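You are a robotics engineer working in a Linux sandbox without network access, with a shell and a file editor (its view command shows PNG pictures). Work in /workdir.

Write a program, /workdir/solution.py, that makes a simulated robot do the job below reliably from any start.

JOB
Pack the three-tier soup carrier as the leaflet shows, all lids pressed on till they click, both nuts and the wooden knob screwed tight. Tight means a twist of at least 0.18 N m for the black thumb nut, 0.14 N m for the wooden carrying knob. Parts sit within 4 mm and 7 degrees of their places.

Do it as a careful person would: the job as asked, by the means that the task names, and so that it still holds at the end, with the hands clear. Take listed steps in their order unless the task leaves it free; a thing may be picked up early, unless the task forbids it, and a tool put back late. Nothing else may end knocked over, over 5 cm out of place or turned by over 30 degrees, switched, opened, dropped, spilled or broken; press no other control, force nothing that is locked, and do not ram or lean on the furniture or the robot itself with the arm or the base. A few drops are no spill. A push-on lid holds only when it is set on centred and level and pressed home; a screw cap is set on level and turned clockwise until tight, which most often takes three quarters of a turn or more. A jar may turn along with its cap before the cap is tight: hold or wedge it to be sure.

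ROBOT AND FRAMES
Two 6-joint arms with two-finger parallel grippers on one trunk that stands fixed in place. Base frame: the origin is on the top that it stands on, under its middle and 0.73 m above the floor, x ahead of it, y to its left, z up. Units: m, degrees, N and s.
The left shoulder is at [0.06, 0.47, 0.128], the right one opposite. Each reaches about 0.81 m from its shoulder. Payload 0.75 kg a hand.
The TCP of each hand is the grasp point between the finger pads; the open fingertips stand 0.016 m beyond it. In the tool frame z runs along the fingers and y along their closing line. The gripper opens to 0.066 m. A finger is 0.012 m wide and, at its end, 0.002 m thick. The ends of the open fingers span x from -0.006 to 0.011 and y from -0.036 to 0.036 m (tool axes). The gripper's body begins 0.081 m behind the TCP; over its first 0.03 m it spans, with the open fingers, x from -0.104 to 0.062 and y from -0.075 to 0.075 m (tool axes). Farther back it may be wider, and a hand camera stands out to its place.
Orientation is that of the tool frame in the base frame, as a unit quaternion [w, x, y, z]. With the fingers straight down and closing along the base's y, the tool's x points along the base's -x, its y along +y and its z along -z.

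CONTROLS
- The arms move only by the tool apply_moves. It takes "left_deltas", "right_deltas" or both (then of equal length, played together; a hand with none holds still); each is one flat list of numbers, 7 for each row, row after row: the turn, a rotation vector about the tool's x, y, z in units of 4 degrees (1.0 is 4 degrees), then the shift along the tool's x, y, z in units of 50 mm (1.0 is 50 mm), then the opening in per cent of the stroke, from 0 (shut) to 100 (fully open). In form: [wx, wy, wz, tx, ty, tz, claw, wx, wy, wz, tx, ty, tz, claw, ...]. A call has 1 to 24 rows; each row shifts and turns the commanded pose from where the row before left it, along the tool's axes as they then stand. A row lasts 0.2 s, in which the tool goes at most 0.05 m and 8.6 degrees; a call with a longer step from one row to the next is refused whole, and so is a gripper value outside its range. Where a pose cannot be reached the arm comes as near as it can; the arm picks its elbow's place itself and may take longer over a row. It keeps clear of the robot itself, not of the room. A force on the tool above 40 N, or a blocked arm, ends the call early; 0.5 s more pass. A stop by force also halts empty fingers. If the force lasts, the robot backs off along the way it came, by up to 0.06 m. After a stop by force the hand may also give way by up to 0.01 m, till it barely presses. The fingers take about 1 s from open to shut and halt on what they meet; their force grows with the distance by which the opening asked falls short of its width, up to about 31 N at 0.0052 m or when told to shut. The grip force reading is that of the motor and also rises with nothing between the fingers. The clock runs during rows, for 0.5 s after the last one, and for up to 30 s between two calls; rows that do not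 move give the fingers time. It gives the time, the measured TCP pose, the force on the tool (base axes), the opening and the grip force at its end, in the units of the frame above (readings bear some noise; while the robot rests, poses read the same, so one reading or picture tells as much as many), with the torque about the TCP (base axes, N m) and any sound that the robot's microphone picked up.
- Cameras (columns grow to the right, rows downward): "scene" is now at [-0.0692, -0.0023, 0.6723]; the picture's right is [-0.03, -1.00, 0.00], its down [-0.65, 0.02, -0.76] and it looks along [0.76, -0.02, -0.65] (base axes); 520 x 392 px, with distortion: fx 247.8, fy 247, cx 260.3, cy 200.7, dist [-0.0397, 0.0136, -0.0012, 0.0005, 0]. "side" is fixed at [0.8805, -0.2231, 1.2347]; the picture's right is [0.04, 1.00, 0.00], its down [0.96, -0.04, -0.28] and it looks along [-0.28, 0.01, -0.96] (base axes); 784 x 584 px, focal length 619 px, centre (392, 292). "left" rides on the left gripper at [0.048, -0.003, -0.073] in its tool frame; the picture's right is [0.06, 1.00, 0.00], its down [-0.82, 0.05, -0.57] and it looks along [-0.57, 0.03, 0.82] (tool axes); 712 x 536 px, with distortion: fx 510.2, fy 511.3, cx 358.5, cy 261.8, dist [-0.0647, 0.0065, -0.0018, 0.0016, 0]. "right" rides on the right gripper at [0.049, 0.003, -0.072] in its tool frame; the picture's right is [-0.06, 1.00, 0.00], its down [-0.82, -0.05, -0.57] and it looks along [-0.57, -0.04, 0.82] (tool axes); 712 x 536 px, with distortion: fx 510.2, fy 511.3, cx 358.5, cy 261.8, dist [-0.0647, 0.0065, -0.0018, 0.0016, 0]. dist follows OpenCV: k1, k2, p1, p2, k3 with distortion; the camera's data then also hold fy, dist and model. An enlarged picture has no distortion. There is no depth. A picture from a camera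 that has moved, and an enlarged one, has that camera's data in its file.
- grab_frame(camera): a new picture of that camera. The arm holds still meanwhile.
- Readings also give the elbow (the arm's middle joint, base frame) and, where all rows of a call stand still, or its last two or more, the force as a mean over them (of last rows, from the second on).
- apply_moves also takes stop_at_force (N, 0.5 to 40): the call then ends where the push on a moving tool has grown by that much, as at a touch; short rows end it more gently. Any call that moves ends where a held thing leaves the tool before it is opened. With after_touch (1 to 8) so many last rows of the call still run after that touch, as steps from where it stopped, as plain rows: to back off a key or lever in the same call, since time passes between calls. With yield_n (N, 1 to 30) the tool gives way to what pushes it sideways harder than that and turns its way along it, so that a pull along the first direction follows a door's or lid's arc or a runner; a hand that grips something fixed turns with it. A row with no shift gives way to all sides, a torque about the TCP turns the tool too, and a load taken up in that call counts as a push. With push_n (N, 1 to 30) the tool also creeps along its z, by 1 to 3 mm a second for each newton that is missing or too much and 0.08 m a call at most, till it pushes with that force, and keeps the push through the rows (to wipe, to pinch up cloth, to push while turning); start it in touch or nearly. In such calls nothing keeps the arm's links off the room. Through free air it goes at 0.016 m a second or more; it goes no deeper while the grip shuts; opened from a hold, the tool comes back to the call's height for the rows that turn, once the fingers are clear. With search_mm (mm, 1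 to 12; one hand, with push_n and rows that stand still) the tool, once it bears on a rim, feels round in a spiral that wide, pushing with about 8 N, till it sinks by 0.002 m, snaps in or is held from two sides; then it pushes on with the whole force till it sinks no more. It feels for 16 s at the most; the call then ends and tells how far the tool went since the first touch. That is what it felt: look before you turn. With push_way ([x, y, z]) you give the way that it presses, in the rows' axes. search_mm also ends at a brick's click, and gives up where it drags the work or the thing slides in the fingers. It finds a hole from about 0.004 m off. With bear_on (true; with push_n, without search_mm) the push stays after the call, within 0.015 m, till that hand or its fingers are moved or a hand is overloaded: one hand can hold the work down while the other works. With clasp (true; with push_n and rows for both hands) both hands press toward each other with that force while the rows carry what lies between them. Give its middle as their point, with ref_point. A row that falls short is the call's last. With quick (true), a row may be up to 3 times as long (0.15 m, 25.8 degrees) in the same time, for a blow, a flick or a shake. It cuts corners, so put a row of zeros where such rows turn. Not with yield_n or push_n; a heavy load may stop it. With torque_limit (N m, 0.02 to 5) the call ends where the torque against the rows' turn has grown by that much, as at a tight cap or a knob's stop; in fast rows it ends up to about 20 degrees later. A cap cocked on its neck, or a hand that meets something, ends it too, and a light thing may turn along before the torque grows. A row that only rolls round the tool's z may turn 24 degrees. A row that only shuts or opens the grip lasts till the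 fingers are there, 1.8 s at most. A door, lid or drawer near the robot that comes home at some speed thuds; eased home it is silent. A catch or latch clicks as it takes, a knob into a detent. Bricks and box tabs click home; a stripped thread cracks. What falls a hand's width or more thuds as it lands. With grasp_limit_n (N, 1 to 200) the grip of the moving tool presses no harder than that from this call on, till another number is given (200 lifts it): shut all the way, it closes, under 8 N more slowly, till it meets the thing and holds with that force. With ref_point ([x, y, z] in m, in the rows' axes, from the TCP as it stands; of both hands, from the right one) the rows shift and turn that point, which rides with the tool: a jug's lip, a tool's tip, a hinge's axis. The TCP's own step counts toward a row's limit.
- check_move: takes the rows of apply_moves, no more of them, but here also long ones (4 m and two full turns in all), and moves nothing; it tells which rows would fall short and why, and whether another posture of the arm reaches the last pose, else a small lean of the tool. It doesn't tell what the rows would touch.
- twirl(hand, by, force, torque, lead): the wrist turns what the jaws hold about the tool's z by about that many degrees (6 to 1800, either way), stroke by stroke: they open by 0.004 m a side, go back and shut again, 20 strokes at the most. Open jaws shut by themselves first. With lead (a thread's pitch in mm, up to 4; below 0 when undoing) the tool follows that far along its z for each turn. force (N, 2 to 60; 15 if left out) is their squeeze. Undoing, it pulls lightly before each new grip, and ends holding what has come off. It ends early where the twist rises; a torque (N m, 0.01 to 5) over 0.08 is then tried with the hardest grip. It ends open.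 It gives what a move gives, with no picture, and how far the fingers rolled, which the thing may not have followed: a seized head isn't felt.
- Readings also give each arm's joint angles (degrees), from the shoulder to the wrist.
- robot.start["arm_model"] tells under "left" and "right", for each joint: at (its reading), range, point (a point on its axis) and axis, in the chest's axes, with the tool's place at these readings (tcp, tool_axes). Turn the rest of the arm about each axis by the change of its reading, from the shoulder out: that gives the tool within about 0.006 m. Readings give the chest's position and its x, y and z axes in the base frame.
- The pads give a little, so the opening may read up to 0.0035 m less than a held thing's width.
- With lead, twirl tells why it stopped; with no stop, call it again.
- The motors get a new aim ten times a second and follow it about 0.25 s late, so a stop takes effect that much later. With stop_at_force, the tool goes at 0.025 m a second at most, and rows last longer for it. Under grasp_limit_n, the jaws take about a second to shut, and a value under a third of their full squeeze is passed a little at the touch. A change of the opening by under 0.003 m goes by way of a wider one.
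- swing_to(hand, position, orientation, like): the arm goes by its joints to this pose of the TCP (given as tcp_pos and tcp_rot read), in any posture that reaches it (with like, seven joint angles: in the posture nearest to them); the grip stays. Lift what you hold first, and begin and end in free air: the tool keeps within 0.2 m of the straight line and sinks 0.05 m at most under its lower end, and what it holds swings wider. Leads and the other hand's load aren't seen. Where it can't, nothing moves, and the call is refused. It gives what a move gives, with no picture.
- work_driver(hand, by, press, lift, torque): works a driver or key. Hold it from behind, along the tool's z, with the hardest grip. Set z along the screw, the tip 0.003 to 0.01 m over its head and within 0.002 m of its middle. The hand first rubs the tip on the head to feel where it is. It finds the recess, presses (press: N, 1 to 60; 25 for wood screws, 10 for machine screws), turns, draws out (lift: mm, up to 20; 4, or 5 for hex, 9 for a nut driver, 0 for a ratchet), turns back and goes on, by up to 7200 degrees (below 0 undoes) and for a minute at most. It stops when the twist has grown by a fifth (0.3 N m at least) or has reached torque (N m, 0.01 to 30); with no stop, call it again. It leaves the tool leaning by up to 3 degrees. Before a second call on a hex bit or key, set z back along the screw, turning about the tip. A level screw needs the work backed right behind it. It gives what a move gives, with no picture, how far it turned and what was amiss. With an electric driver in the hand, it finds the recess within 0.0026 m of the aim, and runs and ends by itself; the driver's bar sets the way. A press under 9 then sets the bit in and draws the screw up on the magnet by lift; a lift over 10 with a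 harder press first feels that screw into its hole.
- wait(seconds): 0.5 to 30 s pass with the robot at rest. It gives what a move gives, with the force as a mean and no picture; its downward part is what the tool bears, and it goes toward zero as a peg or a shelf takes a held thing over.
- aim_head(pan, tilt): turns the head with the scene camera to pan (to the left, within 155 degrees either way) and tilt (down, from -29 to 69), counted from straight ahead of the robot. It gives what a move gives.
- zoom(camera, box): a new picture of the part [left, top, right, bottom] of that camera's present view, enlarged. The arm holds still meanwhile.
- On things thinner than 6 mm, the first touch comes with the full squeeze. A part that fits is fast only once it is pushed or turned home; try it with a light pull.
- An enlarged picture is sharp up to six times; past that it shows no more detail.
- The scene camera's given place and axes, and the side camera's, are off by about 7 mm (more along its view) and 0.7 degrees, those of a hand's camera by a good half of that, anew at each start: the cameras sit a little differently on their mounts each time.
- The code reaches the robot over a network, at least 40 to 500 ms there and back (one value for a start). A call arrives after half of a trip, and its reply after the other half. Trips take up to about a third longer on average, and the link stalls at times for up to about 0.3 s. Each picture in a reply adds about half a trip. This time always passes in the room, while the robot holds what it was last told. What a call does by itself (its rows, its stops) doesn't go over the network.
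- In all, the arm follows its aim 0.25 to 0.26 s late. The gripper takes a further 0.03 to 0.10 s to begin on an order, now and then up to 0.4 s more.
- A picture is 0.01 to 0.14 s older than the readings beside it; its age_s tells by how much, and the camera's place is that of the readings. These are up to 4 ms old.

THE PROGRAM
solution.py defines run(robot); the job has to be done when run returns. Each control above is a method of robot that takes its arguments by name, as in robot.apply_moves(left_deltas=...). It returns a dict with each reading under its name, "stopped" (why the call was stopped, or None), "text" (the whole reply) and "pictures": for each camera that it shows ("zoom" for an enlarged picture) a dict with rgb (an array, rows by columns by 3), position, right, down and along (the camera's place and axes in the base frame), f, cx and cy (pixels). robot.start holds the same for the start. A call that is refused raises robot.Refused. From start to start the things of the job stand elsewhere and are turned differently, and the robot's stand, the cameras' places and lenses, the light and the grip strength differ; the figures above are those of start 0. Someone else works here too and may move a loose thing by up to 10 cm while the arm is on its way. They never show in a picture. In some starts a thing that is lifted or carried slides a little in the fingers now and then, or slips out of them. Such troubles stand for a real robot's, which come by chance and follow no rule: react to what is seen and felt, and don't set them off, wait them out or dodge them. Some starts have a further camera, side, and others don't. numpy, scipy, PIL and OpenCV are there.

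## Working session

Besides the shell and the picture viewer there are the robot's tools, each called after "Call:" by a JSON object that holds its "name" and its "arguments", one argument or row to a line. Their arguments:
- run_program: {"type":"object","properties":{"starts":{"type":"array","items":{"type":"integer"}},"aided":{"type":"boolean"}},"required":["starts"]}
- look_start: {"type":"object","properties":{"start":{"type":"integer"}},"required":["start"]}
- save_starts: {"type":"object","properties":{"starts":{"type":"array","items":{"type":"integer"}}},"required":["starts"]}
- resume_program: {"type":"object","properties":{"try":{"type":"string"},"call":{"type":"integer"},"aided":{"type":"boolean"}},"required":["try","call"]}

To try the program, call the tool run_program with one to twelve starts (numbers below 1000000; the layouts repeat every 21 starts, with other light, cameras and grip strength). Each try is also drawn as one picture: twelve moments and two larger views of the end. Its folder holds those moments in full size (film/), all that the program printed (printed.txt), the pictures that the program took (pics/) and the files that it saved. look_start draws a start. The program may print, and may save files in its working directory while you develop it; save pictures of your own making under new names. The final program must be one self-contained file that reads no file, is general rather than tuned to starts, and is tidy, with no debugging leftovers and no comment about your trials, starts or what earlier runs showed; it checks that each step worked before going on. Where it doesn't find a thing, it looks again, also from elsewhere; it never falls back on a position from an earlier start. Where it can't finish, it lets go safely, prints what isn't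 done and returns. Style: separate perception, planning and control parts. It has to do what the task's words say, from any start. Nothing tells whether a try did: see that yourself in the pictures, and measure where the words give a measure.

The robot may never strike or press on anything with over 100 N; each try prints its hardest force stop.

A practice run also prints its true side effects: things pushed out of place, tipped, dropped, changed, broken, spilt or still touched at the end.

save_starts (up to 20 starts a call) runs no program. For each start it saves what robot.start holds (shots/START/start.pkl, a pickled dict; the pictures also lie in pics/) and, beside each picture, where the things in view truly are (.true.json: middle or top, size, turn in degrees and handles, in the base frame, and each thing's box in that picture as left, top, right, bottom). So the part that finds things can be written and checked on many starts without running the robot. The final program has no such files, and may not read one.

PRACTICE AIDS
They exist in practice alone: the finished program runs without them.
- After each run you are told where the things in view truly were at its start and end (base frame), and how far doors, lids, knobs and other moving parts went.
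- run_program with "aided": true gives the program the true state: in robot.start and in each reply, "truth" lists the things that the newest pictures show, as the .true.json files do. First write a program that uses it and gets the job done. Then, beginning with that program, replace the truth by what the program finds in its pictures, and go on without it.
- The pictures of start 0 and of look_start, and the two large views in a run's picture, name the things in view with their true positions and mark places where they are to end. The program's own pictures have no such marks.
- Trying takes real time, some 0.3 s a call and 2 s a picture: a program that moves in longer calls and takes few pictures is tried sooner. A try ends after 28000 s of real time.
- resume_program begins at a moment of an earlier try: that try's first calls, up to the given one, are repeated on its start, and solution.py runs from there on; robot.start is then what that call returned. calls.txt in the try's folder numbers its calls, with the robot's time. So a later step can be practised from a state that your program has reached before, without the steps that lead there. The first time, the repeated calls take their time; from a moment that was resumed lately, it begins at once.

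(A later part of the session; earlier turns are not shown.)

View /tmp/m.png

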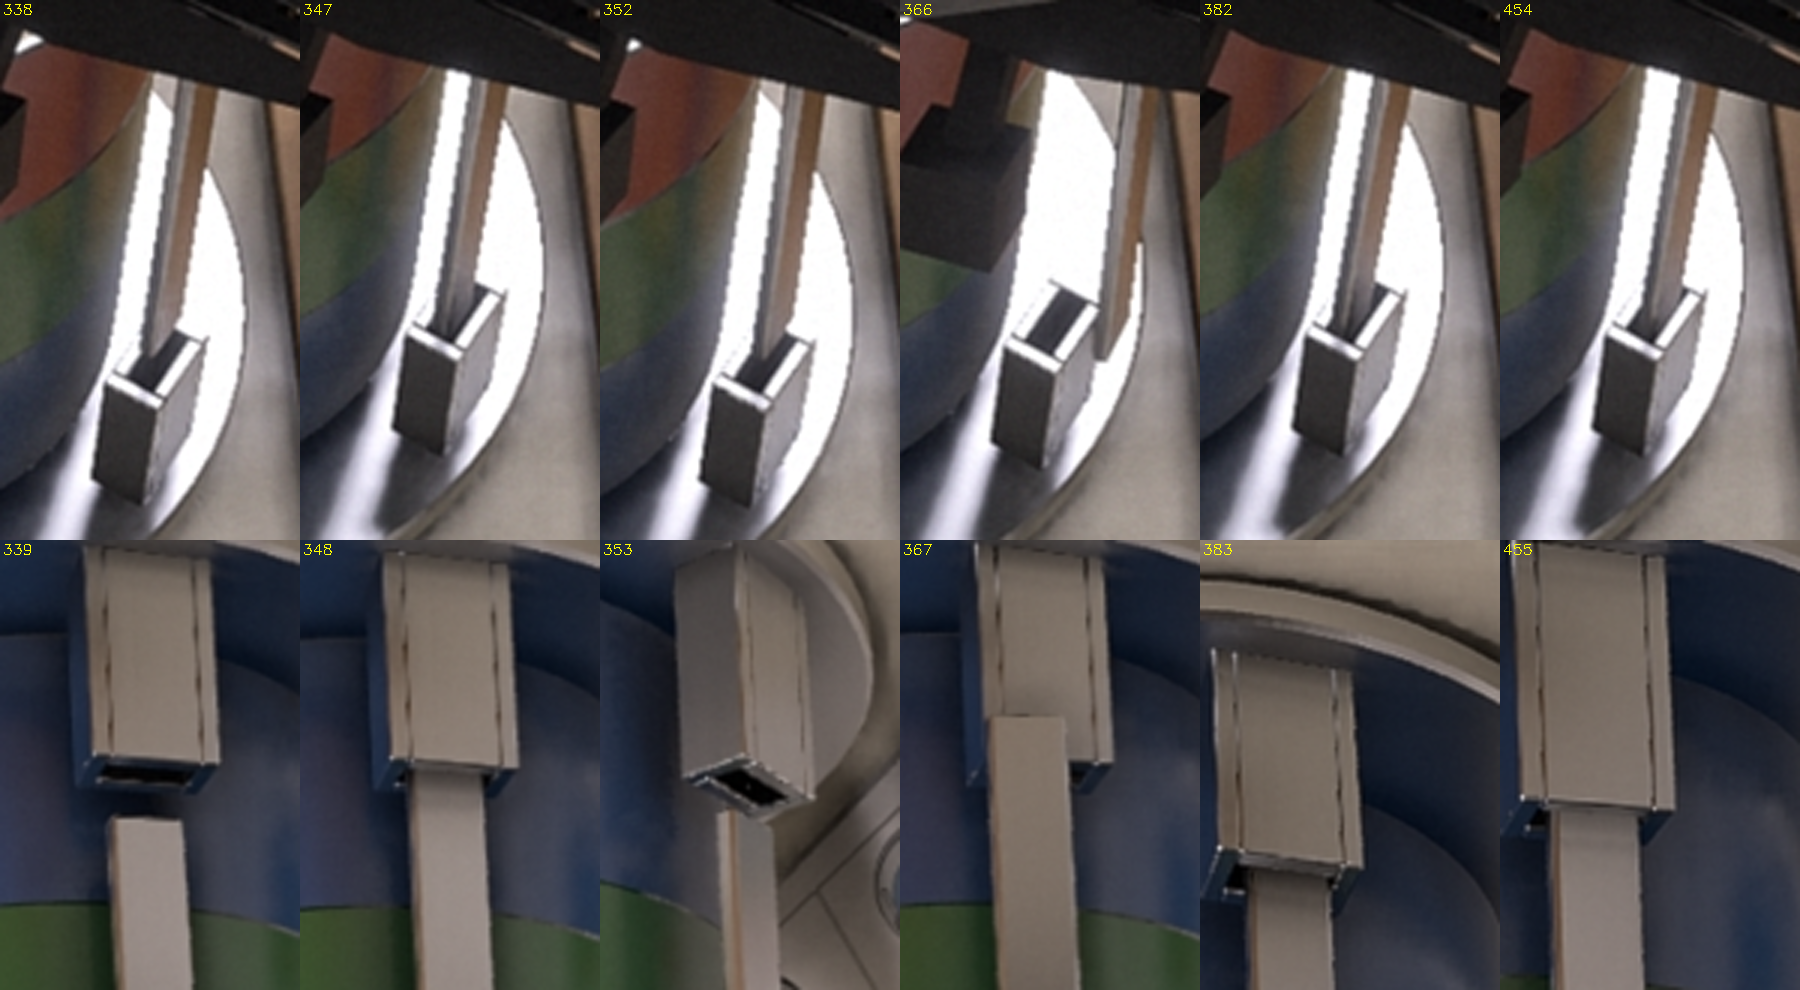

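```bash
cd /workdir && cat src/f_world.py | sed -n 1,260p
```

```text
from e_belief import *

# =============================================================================
# Perception: finding and following the things
# =============================================================================

TABLE_LOW, TABLE_HIGH = np.array([0.12, -0.6]), np.array([0.78, 0.6])
SEARCH_CELL = 0.11
ROUGHNESS = {BOARD: 1.5, LEAFLET: 3.0, SPOON: 0.4, HELD_SPOON: 1.5, HOLDER: 0.5, ROLL: 0.3, KNOB: 0.25}
SECOND_THOUGHTS = sigmas(2.5, 2.5, 2, 2)
# A hand's camera sees what that hand holds always from the same side, and so with the same error in depth.
HELD_DEPTH_NOISE = 4 * MM
TABLE_SPOTS = grid(TABLE_LOW, TABLE_HIGH, SEARCH_CELL)


def fit_noise(view, kind, pose):
    """The covariance of the errors that every fit has, however many edges it uses."""
    middle = apply(pose, kind.shape.middle)
    way = middle - view.eye
    blur = ROUGHNESS.get(kind, 0.12) * MM + 0.2 * norm(way) / view.f
    lean = blur / kind.shape.radius
    noise = np.diag(np.repeat([blur, lean], 3) ** 2)
    noise[:3, :3] += np.outer(way, way) * (1.5 * lean) ** 2
    to_origin = lever(pose[:3, 3] - middle)
    return to_origin @ noise @ to_origin.T


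def best_supported(hints):
    """Sorts hints, each a score, a middle, axes and a view, by their own score and those of hints nearby in other views."""
    scores, middles, _, views = map(np.array, zip(*hints))
    support = scores ** 2
    for number, near in enumerate(cKDTree(middles).query_ball_point(middles, 0.009)):
        support[number] += sum({views[other]: scores[other] ** 2 for other in sorted(near, key=scores.item)}.values())
    return [hints[number] for number in np.argsort(-support)]


class World:
    """All things, arms and cameras, with one filter over their errors."""

    def __init__(self, arms, cameras):
        self.arms, self.cameras = arms, cameras
        self.things = [Thing(kind) for kind in (BOARD, LEAFLET, RESTS, HELD_SPOON, *PART_KINDS) for _ in range(kind.count)]
        self.filter = Filter([*arms.values(), *cameras.values(), *self.things])

    def of(self, *kinds):
        return [thing for thing in self.things if thing.kind in kinds]

    def known(self):
        return [thing for thing in self.things if thing.found]

    def solids(self, but=None):
        return [(thing.kind.shape, thing.pose) for thing in self.known() if thing is not but and thing.kind is not BOARD]

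    def off_board(self, spots):
        """How far spots lie outside the nearer board; below 0 is inside."""
        overs = [np.abs((spots - board.pose[:2, 3]) @ board.pose[:2, :2]) - BOARD_HALF for board in self.of(BOARD) if board.found]
        gaps = [norm(np.maximum(over, 0)) + np.minimum(over.max(-1), 0) for over in overs]
        return np.min([np.ones(spots.shape[:-1]), *gaps], 0)

    def shelves(self, kind):
        """The middles of the levels in and on the carrier at which a thing of a kind may lie."""
        tops = [thing for thing in self.of(*SHELVES) if thing.seated and thing.found][-1:]
        middles = [apply(top.pose, UP * height * MM) for top in tops for height in SHELVES[top.kind]]
        return middles if kind in SMALL_KINDS else middles[-1:]

    def in_carrier(self, kind, middle):
        return any(norm((middle - shelf)[:2]) < 0.055 and middle[2] > shelf[2] for shelf in self.shelves(kind))

    def rests(self, kind, spot, axes):
        """The poses in which a thing with these axes may have come to rest near a spot."""
        gap = self.off_board(spot[:2])
        out = np.r_[self.off_board(spot[:2] + 1e-6 * np.eye(2)) - gap, 0] / 1e-6
        foot = max(kind.foot, 0.012)
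        if kind in (BOARD, LEAFLET):
            ways = [(0, np.zeros(3))]
        elif self.in_carrier(kind, spot):
            ways = [(shelf[2], np.zeros(3)) for shelf in self.shelves(kind)]
        else:
            ways = [(height, np.zeros(3)) for height, fits in ((BOARD_TOP, gap < 0.008), (0, gap > foot - 0.012)) if fits]
            if -0.008 < gap < foot + 0.012:
                ways += [(BOARD_TOP / span, np.cross(UP, out) * np.arcsin(BOARD_TOP / (span * foot)))
                         for span in (1.1, 1.4, 1.9)]
        if kind is YOKE:
            ways += [(BOARD_TOP + 0.008, axes[:, 1] * lean * DEG) for lean in (0, 5, -5)]
        return [make_pose([*spot[:2], height], rotation(lean)) @ kind.resting_on(np.zeros(3), axes) for height, lean in ways]

    def stands_flat(self, kind, pose):
        level = BOARD_TOP * (pose[2, 3] > BOARD_TOP / 2)
        return kind is not SPOON and abs(pose[2, 3] - level) < 2.5 * MM and tilt_of(pose) < 2.5 * MM / kind.radius

    def place(self, thing, pose, view):
        """Starts afresh with a thing that a view shows at a pose."""
        if self.stands_flat(thing.kind, pose):
            level = BOARD_TOP * (pose[2, 3] > BOARD_TOP / 2)
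            pose = make_pose(view.at_height(view.project(pose[:3, 3]), level), rot_z(yaw_of(pose)))
            spread = sigmas(60, 0.2, 0.15, 5)
        else:
            spread = sigmas(60, 3, 0.15 / thing.kind.shape.radius, 8)
        thing.relative, thing.parent = pose, None
        self.filter.forget(thing, spread)
        across = np.linalg.svd([thing.middle - view.eye])[2][1:] @ lever(thing.middle - thing.pose[:3, 3])[:3]
        self.filter.measure(across @ self.filter.between(thing, view.camera), np.zeros(2), np.full(2, 2 * MM))

    def note_seated(self, thing, relative):
        """A part in its seat is level with what it rests on, and at a known height over that."""
        thing.seated = True
        if thing.kind not in (ROLL, SPOON):
            change = np.r_[relative[2, 3] - thing.relative[2, 3], np.cross(thing.relative[:3, 2], UP)[:2]]
            self.filter.measure(np.eye(self.filter.size)[thing.slots][2:5], change, sigmas(0, 0.5, 0.2, 0)[2:5])

    def enter(self, view):
        """Takes over the postures of a view, and gives it the camera's pose and the robot's shapes."""
        for side, (q, opening) in view.postures.items():
            self.filter.move(self.arms[side], q, opening)
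        view.pose = view.camera.pose
        view.robot = [(shape, pose) for arm in self.arms.values() for shape, pose in arm.solids()
                      if arm is not view.camera.parent or shape in FINGERS.values()]

    def shown_share(self, view, thing, detail=None):
        """The share of a thing, or of a detail of it, that lies in a view and is not hidden by others."""
        others = in_the_way(view, self.solids(but=thing), thing.middle, thing.kind.shape.radius)
        return view.visible(apply(thing.pose, (detail or thing.kind).surface[::5]), others).mean()

    def guise(self, view, thing):
        """What a view shows of a thing: the thing as it now looks, a detail, or None."""
        share = self.shown_share(view, thing)
        details = (detail for detail in DETAILS.get(thing.kind, ()) if share < 0.2 and self.shown_share(view, thing, detail) > 0.5
                   and 0.03 < view.depth(apply(thing.pose, detail.shape.middle)) < 0.2)
        return next(details, thing.guise or thing.kind if share > 0.06 else None)

    @contextlib.contextmanager
    def looking_back(self):
        """Puts the arms back to their present postures after work on earlier views."""
        present = [(arm, arm.q, arm.opening) for arm in self.arms.values()]
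        yield
        for posture in present:
            self.filter.move(*posture)

    def learn(self, view, thing, sought):
        """Fits a thing to a view and takes in the result. A sought thing that is not where expected is sought farther off."""
        self.enter(view)
        kind, others = self.guise(view, thing) or thing.kind, self.solids(but=thing)
        slopes, grain = self.filter.between(thing, view.camera), FINEST_GRAIN * (1.7 if thing.kind is ROLL else 1)
        prior = slopes @ self.filter.covariance @ slopes.T + fit_noise(view, kind, thing.pose)
        fit = Fit([view], kind, thing.pose, prior, others, grain)
        if sought and fit.seen > 0.45 and not fit.good:
            wider = prior + slopes[:, thing.slots] @ thing.leeway(SECOND_THOUGHTS) @ slopes[:, thing.slots].T
            second = Fit([view], kind, thing.pose, wider, others, grain)
            if second.good and second.seen > 0.4 and (second.quality > fit.quality + 0.15 or fit.surprise > 5):
                self.filter.loosen(thing, SECOND_THOUGHTS)
                fit, prior = second, wider
        if fit.passable if sought or kind in DETAILS.get(thing.kind, ()) else fit.good:
            if thing.parent and thing.parent is view.camera.parent:
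                depth = np.r_[unit(thing.middle - view.eye) * HELD_DEPTH_NOISE, 0, 0, 0]
                fit.weaken(prior, np.outer(depth, depth))
            self.filter.update(slopes, prior, fit.change, fit.information)
        return fit

    def observe(self, view, things, sought=None):
        """Learns from how the things look in a view, from the plainest to the sought one; returns the fit of each."""
        def plainness(thing):
            share = view.visible(apply(thing.pose, thing.kind.surface[::5]), []).mean()
            return (thing is not sought) * share ** 2 * thing.kind.shape.radius ** 0.3 / ROUGHNESS.get(thing.kind, 0.12)

        self.enter(view)
        fits = {thing: self.learn(view, thing, thing is sought) for thing in sorted(things, key=plainness, reverse=True)}
        self.enter(view)
        return fits

    def find_bearings(self, view):
        """Learns roughly where a hand's camera points."""
        self.enter(view)
        _, pose = align(view, [(thing.kind.shape, thing.pose) for thing in self.known()])
        board = self.of(BOARD)[0]
        spot = view.at_height(view.centre, 0)
        moved = difference(view.pose @ inverse(pose) @ make_pose(spot), make_pose(spot))
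        seen = np.kron(np.eye(2), view.pose[:3, :3].T)[[0, 1, 5]]
        slopes = seen @ lever(spot - board.pose[:3, 3]) @ self.filter.between(board, view.camera)
        self.filter.measure(slopes, seen @ moved, np.array([5 * MM, 5 * MM, 1.2 * DEG]))

    def glimpses(self, view, kind, spots, stances):
        """Yields a score, a middle and axes wherever the view hints at a thing near one of the spots or in the carrier."""
        grounds = [(*spot, BOARD_TOP / 2) for spot in spots[np.argsort(spots @ view.pose[:2, 2])]] + self.shelves(kind)
        for ground, axes in itertools.product(grounds, stances):
            pose = kind.resting_on(ground, axes)
            middle = apply(pose, kind.shape.middle)
            if view.shows(middle, -SEARCH_CELL / 2 * view.f / norm(middle - view.eye)):
                patch = view.whole(view.depth(middle) / view.f / max(kind.radius / 25, 1.2 * MM), self.known())
                reach = int(0.6 * SEARCH_CELL * patch.f / patch.depth(middle))
                scores = patch.sweep_colours(kind, pose, None, reach)
                if scores.max() > 0.4:
                    scores = scores * patch.sweep_edges(*patch.outline(kind.shape, pose, None, 4)[1:3], reach)
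                    tops = (scores == cv2.dilate(scores, np.ones((15, 15)))) & (scores > max(0.6 * scores.max(), 0.05))
                    for row, column in np.argwhere(tops)[:6]:
                        there = patch.at_height(patch.project(middle) + [column - reach, row - reach], middle[2])
                        if np.all((TABLE_LOW < there[:2]) & (there[:2] < TABLE_HIGH)) or kind is LEAFLET:
                            yield scores[row, column], there, axes

    def examine(self, views, kind, middle, stances):
        """Fits a thing that the first view shows at about middle; returns its match, from 0 to 1, and its pose."""
        things, first = self.solids(), views[0]
        points = apply(make_pose(middle - kind.shape.middle), kind.surface[::4])
        worth = {view: view.visible(points, in_the_way(view, things, middle, kind.shape.radius)).mean() for view in views[1:]}
        views = [first, *sorted((view for view in worth if worth[view] > 0.4), key=worth.get)[-4:]]
        lean = 0.12 / kind.shape.radius if len(views) > 1 else 0.7
        prior = np.diag(sigmas(3, 2.5 if kind in PART_KINDS and len(views) > 1 else 0.3, lean if kind in PART_KINDS else 0.01, 8) ** 2)
        matches = [(0.0, None)]
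        for axes in stances:
            for pose in self.rests(kind, middle, axes):
                there = apply(pose, kind.shape.middle)
                pose = shifted(pose, first.at_height(first.project(middle), there[2]) - there)
                if kind.foot and kind.period:
                    pose = best_turn(first, kind, pose)
                fit = Fit(views, kind, pose, prior, things, 0.7 * MM)
                if fit.seen > 0.3:
                    likely = 1 if self.stands_flat(kind, pose) else 0.96
                    matches.append((likely * fit.quality * np.sqrt(fit.colour()) * min(fit.seen, 1) ** 0.25, fit.pose))
        return max(matches, key=rank)

    def examine_fully(self, views, kind, middle, axes):
        """Examines a thing with these axes, and a small one that matches only in part also as if it had toppled."""
        score, pose = self.examine(views, kind, middle, [axes])
        if kind not in SMALL_KINDS or len(views) == 1 or not 0.22 < score < 0.58:
            return score, pose
        toppled_score, toppled = self.examine(views, kind, apply(pose, kind.shape.middle), kind.stances(True))
        return max((score, pose), (0.91 * toppled_score, toppled), key=rank)

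    def has_room(self, kind, middle):
        points = middle + grid([-0.6] * 3, [0.6] * 3, 0.4) * (kind.shape.high - kind.shape.middle).min()
        points = np.vstack([points, middle + ring(kind.shape.high[:2].min() / MM / 2, 0, 8)])
        hollow = self.in_carrier(kind, middle)
        others = [(thing.kind.shape if hollow and thing.kind is not kind else thing.kind.bulk, thing.pose)
                  for thing in self.known() if thing.kind not in (BOARD, HOLDER, RESTS) or kind is BOARD]
        return all(shape.distance(apply(inverse(pose), points), 0.01) > 0 for shape, pose in others)

    def convinces(self, kind, score, pose):
        """Tells whether a match is good enough. In the carrier, things are shaded and partly hidden."""
        if not score or not self.has_room(kind, middle := apply(pose, kind.shape.middle)):
            return False
        return score > kind.match * (0.75 if self.in_carrier(kind, middle) else 1)

    def search(self, kind, views, spots, stances, jointly):
        """Seeks the missing things of a kind near the spots; returns those that it found.

        Hints are examined in all views jointly, or else in the one that gave them.
        """
        missing = [thing for thing in self.things if thing.name == kind.name and not thing.found]
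        for view in views:
            self.enter(view)
        hints = [(*hint, view) for view in views for hint in self.glimpses(view, kind, spots, stances)]
        tried, matches, found = [], [], []
        for _, middle, axes, view in best_supported(hints) if jointly and hints else sorted(hints, key=rank, reverse=True):
            repeats = sum(norm(middle - other) < 0.015 for other in tried)
            if len(tried) < 5 + 5 * jointly + 3 * len(missing) and repeats < 2 and self.has_room(kind, middle):
                tried.append(middle)
                others = [other for other in views if jointly and other is not view]
                matches.append((*self.examine_fully([view, *others], kind, middle, axes), view))
        for score, pose, view in sorted(matches, key=rank, reverse=True):
            if self.convinces(kind, score, pose) and len(found) < len(missing):
                found.append(missing[len(found)])
```

```bash
cd /workdir && cat src/e_belief.py; cat dev/rv.py; grep -n "see" dev/harness.py
```

```text
from d_vision import *

# =============================================================================
# Perception: what is known of the arms, the cameras and the things
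# =============================================================================

USUAL_TORQUES = np.array([0, 6.0, 3.5, 0, 0.2, 0])
DRIFT_SPAN = 0.5


def sigmas(across, height, tilt, turn):
    """The uncertainty of a pose, from millimetres and degrees."""
    return np.array([across * MM, across * MM, height * MM, tilt * DEG, tilt * DEG, turn * DEG])


class Placed:
    """Something with an uncertain pose, fixed to a parent or else to the table."""

    parent = None
    first_sigmas = np.zeros(6)

    def __init__(self, relative=None, parent=None):
        self.relative, self.parent = relative, parent

    @property
    def pose(self):
        return self.parent.pose @ self.relative if self.parent else self.relative

    def slopes(self, size):
        """How the pose changes with the filter's unknowns."""
        if self.parent:
            axes = self.parent.pose[:3, :3]
            slopes = lever(axes @ self.relative[:3, 3]) @ self.parent.slopes(size)
        else:
            axes, slopes = np.eye(3), np.zeros((6, size))
        slopes[:, self.slots] = np.kron(np.eye(2), axes)
        return slopes

    def leeway(self, spread):
        """The covariance of a move by about spread. What is in a hand turns about the pads."""
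        turning = lever(self.relative[:3, 3] - PAD) if isinstance(self.parent, ArmModel) else np.eye(6)
        return turning * spread ** 2 @ turning.T

    def correct(self, change):
        if self.relative is not None:
            self.relative = changed(self.relative, change)


class Thing(Placed):
    """One thing of a kind. guise is what it looks like while a grip deforms it."""

    seated, guise, last_spot = False, None, None

    def __init__(self, kind):
        super().__init__()
        self.kind, self.name, self.grips_tried = kind, kind.name, []

    @property
    def found(self):
        return self.relative is not None and (not isinstance(self.parent, Thing) or self.parent.found)

    @property
    def middle(self):
        return apply(self.pose, self.kind.shape.middle)

    @property
    def toppled(self):
        return tilt_of(self.pose) > 45 * DEG

    def lose(self):
        self.last_spot = self.middle * [1, 1, 0]
        self.relative, self.parent, self.seated = None, None, False

    def rides_on(self, other):
        return self is other or self.parent is other or isinstance(self.parent, Thing) and self.parent.rides_on(other)


class Camera(Placed):
    def __init__(self, name, relative, parent=None):
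        super().__init__(relative, parent)
        self.name, self.read_mount, self.table_colour = name, relative, None
        self.first_sigmas = sigmas(5, 5, 0.4, 0.4) if parent else sigmas(9, 9, 0.7, 0.7)
        self.sums = 0.01 * np.eye(6, 7)

    def tool_at(self, given, last_read):
        """The pose that the tool reads at the time of a picture, from the camera's pose as given with that.

        The given place is off by one shift along the tool's axes and one along the base's.
        Both are fitted to the tool's positions as last read before each picture.
        """
        tool = given @ inverse(self.read_mount)
        slopes = np.c_[tool[:3, :3], np.eye(3)]
        self.sums += slopes.T @ np.c_[slopes, last_read - tool[:3, 3]]
        return shifted(tool, slopes @ np.linalg.solve(self.sums[:, :6], self.sums[:, 6]))


class ArmModel:
    """Where a hand truly is, given the joint readings q.

    The unknowns are the joints' offsets, their give under load, the base's
    pose, and a remainder that drifts as the arm moves.
    """

    drift_sigmas = sigmas(0.2, 0.2, 0.04, 0.04)
    first_sigmas = np.r_[np.array([1, 0.5, 0.5, 3, 3, 3]) * DEG, np.array([0, 0.05, 0.1, 0.3, 0.3, 0]) * DEG,
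                         sigmas(7, 4, 0.4, 0.1), drift_sigmas]

    def __init__(self, chain, q):
        self.chain, self.q, self.opening, self.load = chain, q, FULL_OPENING, None
        self.errors = np.zeros(len(self.first_sigmas))
        self.correct(self.errors)

    def correct(self, change):
        self.errors = self.errors + change
        shoulder = make_pose(self.chain.shoulder)
        self.base = changed(shoulder, self.errors[12:18]) @ inverse(shoulder)
        self.pose = self.tool(self.q)

    def strain(self, q):
        return self.chain.weight_torques(q, self.load) - USUAL_TORQUES

    def offsets(self, q):
        return self.errors[:6] + self.errors[6:12] * self.strain(q)

    def tool(self, q):
        return changed(self.base @ self.chain.tool(q + self.offsets(q)), self.errors[18:])

    def joints(self, tool):
        """The readings at which the tool truly has that pose, or None if it cannot."""
        q = self.chain.joints(inverse(self.base) @ changed(tool, -self.errors[18:]))
        if q is not None:
            q = q - self.offsets(q - self.errors[:6])
            if np.all((q > JOINT_LOW) & (q < JOINT_HIGH)):
                return q
        return None

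    def nearest_joints(self, tool, most_lean=5 * DEG):
        """As joints; but where need be, the tool leans a little about its load or its tip."""
        pivot = make_pose(apply(tool, self.load[1] if self.load else TIP))
        axis = unit(np.cross(UP, pivot[:3, 3] - self.chain.shoulder))
        for lean in sorted(np.linspace(-most_lean, most_lean, 15), key=abs):
            if (q := self.joints(pivot @ make_pose(axes=rotation(axis * lean)) @ inverse(pivot) @ tool)) is not None:
                return q
        return None

    def lowered(self, q, depth):
        """The posture in which the shoulder alone has taken the tool down by depth."""
        return q - SHOULDER * depth / self.chain.jacobian(q)[2, 1]

    def slopes(self, size):
        jacobian = self.chain.jacobian(self.q + self.offsets(self.q))
        slopes = np.zeros((6, size))
        slopes[:, self.slots] = np.c_[jacobian, jacobian * self.strain(self.q),
                                      lever(self.pose[:3, 3] - self.chain.shoulder), np.eye(6)]
        return slopes

    def bones(self, q):
        return apply(self.base, self.chain.bones(q + self.errors[:6]))

    def solids(self):
        """The hand's and the arm's shapes, each with its pose."""
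        return [*hand_solids(self.pose, self.opening), (Shape(Balls(self.bones(self.q), LINK_RADIUS)), np.eye(4))]


class Filter:
    """An extended Kalman filter over the errors of all its members."""

    def __init__(self, members):
        self.members, self.size = members, 0
        for member in members:
            member.slots = slice(self.size, self.size + len(member.first_sigmas))
            self.size = member.slots.stop
        self.covariance = np.diag(np.concatenate([member.first_sigmas for member in members]) ** 2)

    def loosen(self, member, spread):
        self.covariance[member.slots, member.slots] += member.leeway(spread)

    def forget(self, member, spread):
        self.covariance[member.slots] = self.covariance[:, member.slots] = 0
        self.loosen(member, spread)

    def move(self, arm, q, opening):
        kept = np.exp(-norm(q - arm.q) / DRIFT_SPAN)
        drift = slice(arm.slots.stop - 6, arm.slots.stop)
        self.covariance[drift] *= kept
        self.covariance[:, drift] *= kept
        self.covariance[drift, drift] += np.diag(arm.drift_sigmas ** 2) * (1 - kept ** 2)
        arm.q, arm.opening = q, opening
        arm.correct(np.r_[np.zeros(18), (kept - 1) * arm.errors[18:]])

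    def between(self, one, other):
        """How one pose changes against another with the unknowns."""
        slopes = one.slopes(self.size)
        return slopes - lever(one.pose[:3, 3] - other.pose[:3, 3]) @ other.slopes(self.size) if other else slopes

    def doubt(self, one, other):
        """The standard deviations of one pose against another."""
        slopes = self.between(one, other)
        return np.sqrt(np.diag(slopes @ self.covariance @ slopes.T))

    def attach(self, thing, parent):
        """Makes a thing ride with a new parent from where it is."""
        origin = parent.pose if parent else np.eye(4)
        transition = np.eye(self.size)
        transition[thing.slots] = np.kron(np.eye(2), origin[:3, :3].T) @ self.between(thing, parent)
        self.covariance = transition @ self.covariance @ transition.T
        thing.relative, thing.parent = inverse(origin) @ thing.pose, parent

    def update(self, slopes, prior, change, information):
        """Takes in a change that was fitted under a prior, with the information that the fit had."""
        cross = self.covariance @ slopes.T
        correction = cross @ np.linalg.solve(prior, change)
        gained = cross @ np.linalg.solve(np.eye(len(change)) + information @ prior, information) @ cross.T
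        self.covariance -= (gained + gained.T) / 2
        for member in self.members:
            member.correct(correction[member.slots])

    def measure(self, slopes, change, noise):
        """Takes in a measured change."""
        prior = slopes @ self.covariance @ slopes.T + np.diag(noise ** 2)
        self.update(slopes, prior, change, np.diag(1e4 / noise ** 2))
"""rebuild views of a run from ov/ numbers"""
import sys;sys.path.insert(0,'/workdir/dev')
from harness import *
import json
from scipy.optimize import minimize
def ck(run,n): return U(open(min(glob.glob(f'/workdir/runs/{run}/ck/*'),key=lambda f:abs(int(os.path.basename(f).split('_')[0])-n)),'rb')).load()
_c={}
def view(run,job,n,cam):
    W=job.world;ov=cv2.resize(cv2.imread(f'/workdir/runs/{run}/ov/{n}.jpg'),(64,48),interpolation=cv2.INTER_AREA).astype(float)
    if run not in _c: _c[run]={f:cv2.resize(cv2.imread(f),(64,48),interpolation=cv2.INTER_AREA).astype(float) for f in sorted(glob.glob(f'/workdir/runs/{run}/pics/*.png'))}
    e={f:np.abs(i-ov)[12:36,16:48].mean() for f,i in _c[run].items()};f=max(f for f in e if e[f]<min(e.values())+.15)
    p=json.load(open(f[:-3]+'json'));p['rgb']=cv2.imread(f)[...,::-1];c=W.cameras[cam];a=c.parent
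    if a: W.filter.move(a,a.chain.joints(read_camera_pose(p)@inverse(c.read_mount)),FULL_OPENING)
    v=View(p,c,{});W.enter(v);return v
def edge_score(v,shape,pose,things=(),grain=.25*MM):
    k=Kind.__new__(Kind);k.surface=NUT.surface*shape.radius/NUT.shape.radius*1.1
    p=v.__dict__.setdefault('pp',None) or patch_around(v,k,pose,4*MM,grain);v.pp=p
    pts,px,nr,_=p.outline(shape,pose,list(things),2);o,w=p.peaks(px,nr,3)
    return np.sqrt((w*np.exp(-.5*(o/.8)**2)).max(1)).mean()
57:    f=fits[S.target];bad=[f'{t.name} q{g.quality:.2f} v{g.seen:.2f} s{g.surprise:.0f}' for t,g in fits.items() if t is not S.target and not g.good and g.seen>.3]
58:    log('    see',v.camera.name,S.target.name,'ok' if f.good else 'faint' if f.passable else 'BAD',f'q{f.quality:.2f} v{f.seen:.2f} s{f.surprise:.1f}',f.change/UN,f'+{sum(g.good for g in fits.values())-f.good}',*bad);overlay(W,v,fits)
```

```bash
cd /workdir && sed -n '/^class Fit/,/^def best_turn/p' src/d_vision.py; grep -n "SPOON" src/c_parts.py; sed -n 260,400p src/f_world.py
```

```text
class Fit:
    """The pose near a given one at which a thing's edges best match some views.

    quality tells how much of the visible outline lies on edges, seen how much of it is visible.
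    """

    def __init__(self, views, kind, pose, prior, things, finest=FINEST_GRAIN):
        self.quality = self.seen = self.surprise = 0.0
        middle = apply(pose, kind.shape.middle)
        self.kind, self.things = kind, {view: in_the_way(view, things, middle, kind.shape.radius + 0.02) for view in views}
        self.change, spread = rough_shift(views[0], kind, pose, prior, self.things[views[0]])
        stiffness = np.linalg.inv(prior)
        scatter = SCATTER @ np.linalg.cholesky(spread).T
        doubt = np.sqrt(np.trace(spread[:3, :3]) / 3) + np.sqrt(np.trace(spread[3:5, 3:5]) / 4) * kind.shape.radius
        finest = max(finest, kind.shape.radius / 300)
        for grain, reach, spacing, steps, widths in (
                (max(min(doubt / 3, kind.shape.radius / 25, 1.2 * MM), finest), 9, 5, scatter, (3, 2.4, 1.9, 1.5, 1.2, 1, 1)),
                (finest, 4, 4, scatter[:1], (1.6, 1.2, 1.0, 0.85, 0.7, 0.7))):
            self.pose = changed(pose, self.change)
            self.patches = [patch for view in views if (patch := patch_around(view, kind, self.pose, 2 * MM, grain))]
            edges = self.measure(reach, spacing)
            if len(edges[0]) < 10:
                self.quality = self.seen = 0.0
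                return
            step, self.information, self.quality = descend(edges, stiffness, self.change, steps, widths)
            self.change = self.change + step
        self.pose = changed(pose, self.change)
        self.surprise = np.sqrt(self.change @ stiffness @ self.change)

    @property
    def good(self):
        return self.quality > GOOD_FIT and self.seen > 0.15 and self.surprise < 5

    @property
    def passable(self):
        """A faint outline will do, if most of it is seen and it lies about where it was expected."""
        needed = FAINT_FIT + 0.2 * max(1 - self.seen, 0) + 0.012 * norm(self.change[:3]) / MM
        return self.good or self.quality > needed and self.seen > 0.3 and self.surprise < 3.2

    @property
    def absent(self):
        return self.quality < GOOD_FIT / 2 and self.seen > 0.6

    def weaken(self, prior, noise):
        """Makes the result what it would be if the measurement had this further noise."""
        stiffness, kept = np.linalg.inv(prior), np.linalg.inv(np.eye(6) + self.information @ noise)
        pull, self.information = kept @ (self.information + stiffness) @ self.change, kept @ self.information
        self.change = np.linalg.solve(self.information + stiffness, pull)

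    def measure(self, reach, spacing):
        """For each outline point, how it moves across its edge with the pose, and the edges near it."""
        rows, self.seen = [(np.zeros((0, 6)), np.zeros((0, 4)), np.zeros((0, 4)))], 0.0
        for patch in self.patches:
            points, pixels, normals, share = patch.outline(self.kind.shape, self.pose, self.things[patch.view], spacing)
            if len(points):
                pull = np.c_[normals * patch.f, -np.sum(normals * (pixels - patch.centre), 1)]
                pull = pull @ patch.pose[:3, :3].T / patch.depth(points)[:, None]
                rows.append((np.c_[pull, np.cross(points - self.pose[:3, 3], pull)], *patch.peaks(pixels, normals, reach)))
                self.seen += share
        return [np.vstack(column) for column in zip(*rows)]

    def colour(self):
        """How well the thing's colours agree with the views at the fitted pose."""
        return np.mean([patch.sweep_colours(self.kind, self.pose, self.things[patch.view], 0)[0, 0]
                        for patch in self.patches] or [0.0])


def align(view, things):
    """The camera pose, turned by up to some degrees, at which the things best match the view."""
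    patch = view.whole(0.35)
    best = (0.0, view.pose)
    for roll in np.arange(-8, 8.1, 1.0) * DEG:
        patch.pose = view.pose @ make_pose(axes=rot_z(roll))
        pixels, normals = (np.vstack(column) for column in zip(
            *(patch.outline(shape, pose, [], 4)[1:3] for shape, pose in things)))
        if len(pixels) > 40:
            score, shift = top_shift(patch.sweep_edges(pixels, normals, int(0.2 * patch.f)))
            middle = pixels.mean(0)
            turn = np.cross(unit(patch.ray(middle + shift)), unit(patch.ray(middle)))
            best = max(best, (score, changed(patch.pose, np.r_[0, 0, 0, turn])), key=rank)
    return best


def best_turn(view, kind, pose):
45:            return [rot_z(turn) @ rot_x(np.pi / 2) for turn in turns] + [rot_x(np.pi)] * (self not in (NUT, SPOON_HEAD))
86:SPOON = Kind("spoon", 1, [
91:SPOON_HANDLE = Kind("spoon", 1, SPOON.shape.solids[:1], {})
92:SPOON_HEAD = Kind("spoon", 1, [box((-5.9, 5.9), (-1.5, 1.5), (60, 104)), SPOON.shape.solids[1]],
107:PART_KINDS = (FRAME, BLUE_TIN, GREEN_TIN, RED_TIN, STEEL_LID, YOKE, SPOON, POT_LID, POT, ROLL, KNOB, PHIAL, NUT)
126:HELD_SPOON = Kind("spoon holder", 1, [*HOLDER.shape.solids, *SPOON.shape.solids],
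127:                  {colour: [points] for kind in (HOLDER, SPOON) for colour, points in kind.paints.items()},
                found.append(missing[len(found)])
                self.enter(view)
                self.place(found[-1], pose, view)
        for view in views if jointly else ():
            self.observe(view, found)
        return found

    def sketch(self, overview, tiles):
        """Finds what the head's camera shows."""
        self.search(BOARD, [overview], TABLE_SPOTS, [rot_z(turn * DEG) for turn in (-4, 0, 4)], False)
        self.search(LEAFLET, [overview], TABLE_SPOTS, [rot_z(turn * DEG) for turn in range(-18, 19, 3)], False)
        for tile in tiles:
            self.observe(tile, self.known())
        for kind in (HELD_SPOON if kind is SPOON else kind for kind in PART_KINDS):
            self.search(kind, tiles, TABLE_SPOTS, kind.stances(), False)

    def calibrate(self, views):
        """Learns the arms' errors from how their cameras see the things that plainly stand flat."""
        marks = [thing for thing in self.known() if self.stands_flat(thing.kind, thing.pose)]

        def wealth(view):
            self.enter(view)
            return view.visible(np.array([thing.middle for thing in marks]), []).sum()

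        for view in sorted(views, key=lambda view: (view.camera.parent is None, wealth(view)), reverse=True):
            self.enter(view)
            if self.filter.doubt(view.camera, None)[3:].max() > 2 * DEG:
                self.find_bearings(view)
            self.observe(view, marks)
        self.refine(views, marks)

    def review(self, views):
        """Fits each part to all views at once, and gives up those that they do not bear out."""
        for view in views:
            self.enter(view)
        for thing in (thing for thing in self.known() if thing.kind not in (BOARD, LEAFLET)):
            pose, middle, thing.relative = thing.pose, thing.middle, None
            first = max((view for view in views if not view.camera.parent),
                        key=lambda view: view.shows(apply(pose, thing.kind.surface)).mean())
            others = [view for view in views if view.camera.parent]
            score, fitted = self.examine_fully([first, *others], thing.kind, middle, rot_z(yaw_of(pose)))
            if score > thing.kind.match:
                self.place(thing, fitted, first)
        self.refine(views, self.known())

    def refine(self, views, things):
        """Goes through the views once more, from the present estimate."""
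        self.filter.covariance *= 5
        for thing in things:
            flat = self.stands_flat(thing.kind, thing.pose)
            self.filter.forget(thing, sigmas(2, 0.2, 0.15, 2) if flat else sigmas(2, 2, 0.1 / thing.kind.shape.radius, 2))
        for view in views:
            self.observe(view, things)

    def complete(self, views, spots=TABLE_SPOTS):
        """Seeks all missing things in the views. The yoke's rests lie where it is first seen."""
        with self.looking_back():
            for kind, toppled in itertools.product(PART_KINDS, (False, True)):
                if kind is SPOON and self.of(HELD_SPOON):
                    self.find_spoon(views)
                elif not all(thing.found for thing in self.of(kind)) and not (toppled and kind.radius > 0.03):
                    guise = SPOON_HEAD if kind is SPOON and toppled else kind
                    self.search(guise, views, spots, guise.stances(toppled), True)
        rests, yoke = self.of(RESTS, YOKE)
        if yoke.found and not rests.found:
            rests.relative = yoke.pose

    def find_spoon(self, views):
        """Seeks the spoon and its holder as one thing, and then follows each on its own."""
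        holder, spoon = self.of(HELD_SPOON, SPOON)
        if holder.found or self.search(HELD_SPOON, views, TABLE_SPOTS, HELD_SPOON.stances(), True):
            holder.kind, spoon.parent, spoon.relative = HOLDER, holder, np.eye(4)
            self.filter.forget(spoon, sigmas(1, 0.3, 2, 4))
            self.filter.attach(spoon, None)
            for view in views:
                self.observe(view, [spoon])
```

```bash
cd /workdir && cat src/l_job.py; cat dev/harness.py
```

```text
from k_skills import *

# =============================================================================
# The job
# =============================================================================

TRIES = 12


class Job:
    """Sets the frame where the hands can work in it, and packs it step by step."""

    def __init__(self, robot):
        self.worker = Worker(robot)
        self.world = self.worker.world
        self.frame = self.world.of(FRAME)[0]
        self.plan, self.seats = None, []

    def persist(self, step, *arguments):
        """Repeats a step until it tells that it is done, recovering from mishaps on the way."""
        trouble = None
        for _ in range(TRIES):
            try:
                if trouble:
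                    self.worker.recover()
                    trouble = None
                if step(*arguments):
                    return
            except Unable as mishap:
                trouble = mishap
        raise trouble or Unable("it does not come right")

    def set_aside(self, thing, *further):
        """Moves a thing to a rest that is clear of the frame's way and station, and of any further points."""
        move = plan_move(self.world, thing, self.plan.finishes[thing.kind], [*self.plan.reserved, *further])
        hand = self.worker.take(move)
        self.worker.put_down(hand, plan_leave(self.world, move))
        self.plan.late = [other for other in self.plan.late if other is not thing]
        return True

    def make_room_at(self, thing):
        if other := hindrance(self.world, thing):
            self.set_aside(other, *(thing.middle + ring(radius, 0, 30) for radius in (40, 80, 120)))

    def move_frame(self):
        for thing in self.world.of(*SMALL_KINDS):
            if thing.found and self.plan.in_the_way(thing):
                self.persist(self.set_aside, thing)
        self.worker.carry(self.frame, self.plan.station)
        self.frame.seated = True
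        return True

    def choose_part(self, kind):
        """A loose part of a kind, if possible one that is easy to take."""
        if not loose(self.world, kind):
            self.worker.looker.seek(next(thing for thing in self.world.of(kind) if not thing.found))
        things = loose(self.world, kind)
        return next((thing for thing in things[:-1] if first_stop(self.world, thing).costs.min() < 5), things[-1])

    def bring(self, seat):
        """Makes one move of a part toward its seat."""
        thing = seat.part = seat.part if seat.part and seat.part.found else self.choose_part(seat.kind)
        self.make_room_at(thing)
        move = plan_move(self.world, thing, last_stop(rooms_without(self.world, thing), seat))
        drop = move.goal[2, 3] - seat.pose[2, 3]
        hand = self.worker.take(move)
        end = plan_leave(self.world, move)
        if move.last:
            seat.turned = 0.0
            self.worker.insert(hand, end, seat, drop)
        else:
            self.worker.put_down(hand, end)

    def fill(self, seat, clicks):
        """Does the next thing that a seat needs; tells whether it needs no more."""
        there = seat.part and seat.part.found and norm((seat.part.pose - seat.pose)[:3, 3]) < 0.015
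        if there and seat.part.parent is not seat.base:
            self.world.filter.attach(seat.part, seat.base)
        clicked = there and seat.kind in (POT_LID, STEEL_LID) and self.worker.driver.clicks > clicks
        if clicked or not seat.proud and seat.holds_part():
            return True
        if not seat.holds_part(seat.proud):
            if there and (seat.kind is not ROLL or seat.tolerance < 3.5 * MM):
                seat.tolerance += 0.4 * MM
            self.bring(seat)
        elif seat.kind in (NUT, KNOB):
            return self.worker.screw(seat)
        else:
            self.worker.press(seat)
        return False

    def find_things(self):
        """Surveys the table, and looks once more for what is missing. Parts can still be sought when their turn comes."""
        self.worker.looker.survey()
        for thing in self.world.of(*PART_KINDS):
            if not thing.found:
                with contextlib.suppress(Unable):
                    self.worker.looker.seek(thing)
                break
        if not self.frame.found:
            raise Unable("the frame is nowhere to be seen")
        return True

    def set_up(self):
        """Brings the frame to where the hands can work in it, and the parts that it would shut in to where they are free."""
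        self.plan = plan_station(self.world)
        for thing in self.plan.early:
            self.persist(self.set_aside, thing)
        self.persist(self.move_frame)
        for thing in self.plan.late:
            self.persist(self.set_aside, thing)

    def complete(self, seat):
        self.persist(self.fill, seat, self.worker.driver.clicks)
        self.world.note_seated(seat.part, seat.relative)
        self.seats.append(seat)

    def run(self):
        self.persist(self.find_things)
        self.set_up()
        for seat in leaflet_seats(self.frame):
            self.complete(seat)

    def undone(self):
        """Names the parts that are not yet fitted and fastened."""
        done = collections.Counter([FRAME, *(seat.kind for seat in self.seats)])
        return [f"{kind.name} ({kind.count - done[kind]})" for kind in PART_KINDS if done[kind] < kind.count]


def run(robot):
    job = Job(robot)
    try:
        job.run()
    except Exception as mishap:
        print(f"Stopped: {mishap}. Not yet fitted and fastened: {', '.join(job.undone())}.")
    else:
        print("The carrier is packed: the lids have clicked, and the nuts and the knob are tight.")
    job.worker.stand_clear()
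"""Dev wrapper: logging to log.txt, overlays in ov/, checkpoints for resume."""
import os;os.environ['OMP_NUM_THREADS']=os.environ['OPENBLAS_NUM_THREADS']='1'
import sys,pickle,time,re,glob,shutil,traceback
if os.path.basename(os.getcwd())!='workdir' and not os.path.exists('src'): shutil.copytree('/workdir/src','src',ignore=shutil.ignore_patterns('__pycache__'))
sys.path.insert(0,os.path.abspath('src'));sys.dont_write_bytecode=True
from l_job import *
import c_parts,l_job,k_skills,h_grips,j_looking
cv2.setNumThreads(1);np.set_printoptions(precision=1,suppress=True,linewidth=200,floatmode='fixed')
class S: n=0;clock=0;log=None;robot=None;job=None;last=None;cams={}
UN=np.repeat([MM,DEG],3)
def f1(v): return '['+' '.join('%.1f'%x for x in np.ravel(v))+']'
def log(*a):
    if S.log is None: S.log=open('log.txt','w',buffering=1)
    print(S.n,'%.0fs'%S.clock,*[f1(x) if isinstance(x,np.ndarray) else x for x in a],file=S.log)
class Spy:
    def __init__(s,r): s.r=r;s.start=r.start;s.Refused=r.Refused
    def __getattr__(s,name):
        def f(**a):
            S.n+=1
            try: r=getattr(s.r,name)(**a)
            except s.Refused as e: log('REFUSED',name,e);raise
            S.last=r
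            if 'clock' in r:
                S.clock=r['clock']
                ex=[x for x in r['text'].split('\n') if not re.match(r'(clock|left_|right_|chest|head pan|left joints allow|right joints allow|stops so far)',x) and 'mean' not in x]
                if ex: log('TEXT',name,ex)
            return r
        return f
class P(pickle.Pickler):
    def persistent_id(s,o):
        if isinstance(o,Kind): return next((k for k,v in vars(c_parts).items() if v is o),'sq%f'%(2*o.shape.high[1]))
        if isinstance(o,Spy): return 'robot'
        if isinstance(o,(Patch,Shape)): return 'none'
class U(pickle.Unpickler):
    def persistent_load(s,k): return S.robot if k=='robot' else None if k=='none' else squashed(ROLL,float(k[2:])) if k[:2]=='sq' else getattr(c_parts,k)
def mark(job,name):
    S.unables=0
    if 'clock' not in S.last: job.worker.driver.call('wait',seconds=.5)
    os.makedirs('ck',exist_ok=True);P(open(f'ck/{S.n}_{S.clock:.1f}_{name}.pkl','wb')).dump(job);log('MARK',name,'cpu',round(time.process_time()))
    if name=='surveyed': P(open('world.pkl','wb')).dump(job.world);log('missing',[t.name for t in job.world.things if not t.found])
def wrapm(cls,name,before=None,after=None):
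    o=getattr(cls,name)
    def f(*a,**k):
        c=before and before(*a,**k)
        r=o(*a,**k)
        if after: after(c,r,*a,**k)
        return r
    setattr(cls,name,f)
def overlay(W,v,fits):
    im=v.rgb[...,::-1].copy();p=Patch.__new__(Patch);p.view,p.pose,p.rgb,p.f,p.centre=v,v.pose,v.rgb,v.f,v.centre
    for t,f in fits.items():
        px=p.outline(f.kind.shape,t.pose if f.good else getattr(f,'pose',t.pose),f.things[v],4)[1]
        for x,y in np.rint(px).astype(int): im[y,x]=(0,255,0) if f.good else (0,0,255)
    os.makedirs('ov',exist_ok=True);cv2.imwrite(f'ov/{S.n}.jpg',im,[cv2.IMWRITE_JPEG_QUALITY,92,cv2.IMWRITE_JPEG_SAMPLING_FACTOR,cv2.IMWRITE_JPEG_SAMPLING_FACTOR_444])
def obs(c,fits,W,v,things,sought=None):
    if getattr(S,'target',None) not in fits: return
    f=fits[S.target];bad=[f'{t.name} q{g.quality:.2f} v{g.seen:.2f} s{g.surprise:.0f}' for t,g in fits.items() if t is not S.target and not g.good and g.seen>.3]
    log('    see',v.camera.name,S.target.name,'ok' if f.good else 'faint' if f.passable else 'BAD',f'q{f.quality:.2f} v{f.seen:.2f} s{f.surprise:.1f}',f.change/UN,f'+{sum(g.good for g in fits.values())-f.good}',*bad);overlay(W,v,fits)
wrapm(World,'observe',None,obs)
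wrapm(Looker,'look',lambda s,t,*a,**k:setattr(S,'target',t),lambda *a,**k:setattr(S,'target',None))
wrapm(Driver,'settle',lambda s,h,tool,pts,*a,**k:(S.n,(apply(h.arm.pose,pts)-apply(tool,pts)).mean(0)/MM),lambda c,r,s,h,tool,pts,*a,**k:log('    settle',S.n-c[0],c[1],'->',(apply(h.arm.pose,pts)-apply(tool,pts)).mean(0)/MM) if S.n>c[0] else 0)
wrapm(Driver,'sink',lambda s,h,d:apply(h.arm.pose,PAD),lambda c,r,s,h,d:log('    sink %.1f'%(d/MM),(apply(h.arm.pose,PAD)-c)/MM,'F',np.array(s.reading[h.side+'_ft_force'])))
wrapm(Driver,'set_fingers',None,lambda c,r,s,hs,o,*a,**k:o or log('    fingers',np.array([h.arm.opening/MM for h in hs])))
def gdesc(g): return 'pitch %.0f at %s'%(np.arctan2(-g.tool[2,0],-g.tool[2,2])/DEG,f1(g.tool[:3,3]/MM))
wrapm(Worker,'take',lambda s,m:log('MOVE',m.thing.name,s.hands[m.arm].side,gdesc(m.grip),'cost %.1f/%.1f'%(m.take.cost,m.cost),m.thing.pose[:3,3]/MM,'tilt %.0f'%(tilt_of(m.thing.pose)/DEG),'->',m.goal[:3,3]/MM,'SEAT' if m.last else 'rest'))
wrapm(Worker,'pass_gate',None,lambda c,r,s,h,g,*a:log('  gate',r,difference(h.held.pose,nearest_likeness(h.held.kind,g.pose,h.held.pose))/UN))
wrapm(Driver,'relax',lambda s,hs:[log('    force',np.array(s.reading[h.side+'_ft_force']),'z %.1f'%(h.arm.pose[2,3]/MM)) for h in hs])
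wrapm(Driver,'push',None,lambda c,r,s,h,f:log('    push',f,apply(h.arm.pose,TIP)/MM,'F',np.array(s.reading[h.side+'_ft_force'])))
wrapm(Worker,'approach',None,lambda c,r,s,t:log('FASTEN',t.name,r[0].side,gdesc(r[1]),'cost %.1f'%r[2].cost,t.pose[:3,3]/MM))
wrapm(Worker,'stroke',None,lambda c,r,s,h,t,g,tool,span,*e:log('  stroke',np.array(span)/DEG,e[0],'%.2f'%e[1],'-> %.0f'%(r[0]/DEG),r[1],t.relative[:3,3]/MM,s.world.of(FRAME)[0].pose[:2,3]/MM))
wrapm(Job,'fill',None,lambda c,r,j,s,k:s.part.found and s.part.parent is s.base and log('SEAT',s.kind.name,r,difference(s.part.pose,nearest_likeness(s.kind,s.pose,s.part.pose))/UN))
wrapm(Worker,'let_go',lambda s,h,place,base=None:log('    letgo',(h.held.pose-place)[:3,3]/MM,'tilt %.0f'%(tilt_of(h.held.pose)/DEG)))
wrapm(Looker,'find_again',lambda s,t:log('FIND',t.name,t.last_spot/MM),lambda c,r,s,t:log('FOUND',t.name,t.pose[:3,3]/MM,'tilt %.0f'%(tilt_of(t.pose)/DEG)))
k_skills.print=l_job.print=log
def rec_(c,r,s,aims,**k):
    with open('servo.pkl','ab') as f:
        for h in aims: pickle.dump(dict(n=S.n,t0=c[1],t=S.clock,side=h.side,q0=c[0][h][0],aim0=c[0][h][1],aims=np.array(aims[h]),q=h.arm.q,tau=h.arm.chain.weight_torques(h.arm.q,h.arm.load),who=[x.name for x in traceback.extract_stack()[-6:-1]],opt=k,ft=np.r_[s.reading[h.side+'_ft_force'],s.reading[h.side+'_ft_torque']]),f)
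oi=Unable.__init__
def ui(s,*a):
    oi(s,*a)
    if any(f.name in ('go_to_any','passing_trouble') for f in traceback.extract_stack()): return
    log('UNABLE',*a,[f.name for f in traceback.extract_stack()[-5:-1]]);S.unables=getattr(S,'unables',0)+1
    if S.unables>getattr(S,'most',99): raise KeyError('too many')
Unable.__init__=ui
for m,nm in (('find_things','surveyed'),('set_up','carried'),('complete','done')): wrapm(Job,m,None,lambda c,r,j,*a,nm=nm:S.nomark or mark(j,nm))
S.nomark=False
wrapm(Job,'set_up',None,lambda c,r,j:log('STATION',j.plan.station[:2,3]/MM,'%.0f'%(yaw_of(j.plan.station)/DEG),'max trouble %.1f'%max(j.plan.troubles)))
def go_on(job):
    if not job.plan: job.set_up()
    done=list(job.seats)
    for n,seat in enumerate(leaflet_seats(job.frame)):
        if n<len(done): seat.part=done[n].part
        else: job.complete(seat)
def load(robot):
    S.robot=Spy(robot);S.last=robot.start;S.clock=robot.start['clock']
    for f in sorted(glob.glob('/workdir/runs/*/ck/*.pkl'),key=lambda f:(round(abs(float(os.path.basename(f).split('_')[1])-S.clock),1),-os.path.getmtime(f)))[:6]:
        job=U(open(f,'rb')).load();r=job.worker.driver.reading
        if max(norm(np.subtract(r[h+'_tcp_pos'],robot.start[h+'_tcp_pos'])) for h in SIDES)<.003:
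            S.n=int(os.path.basename(f).split('_')[0]);S.job=job;[vars(c).setdefault('sums',.01*np.eye(6,7)) for c in job.world.cameras.values()];log('resumed',f);return job
    raise Exception('no checkpoint')
def main(robot,resume=None):
    S.most=1 if robot.start['clock']>1 else 5
    try:
        if robot.start['clock']>1: job=load(robot);(resume or go_on)(job)
        else: S.robot=Spy(robot);S.job=Job(S.robot);S.job.run();S.job.worker.stand_clear();log('FINISHED');print('finished')
    except Exception: log(traceback.format_exc()[-900:]);print(traceback.format_exc()[-100:])
```

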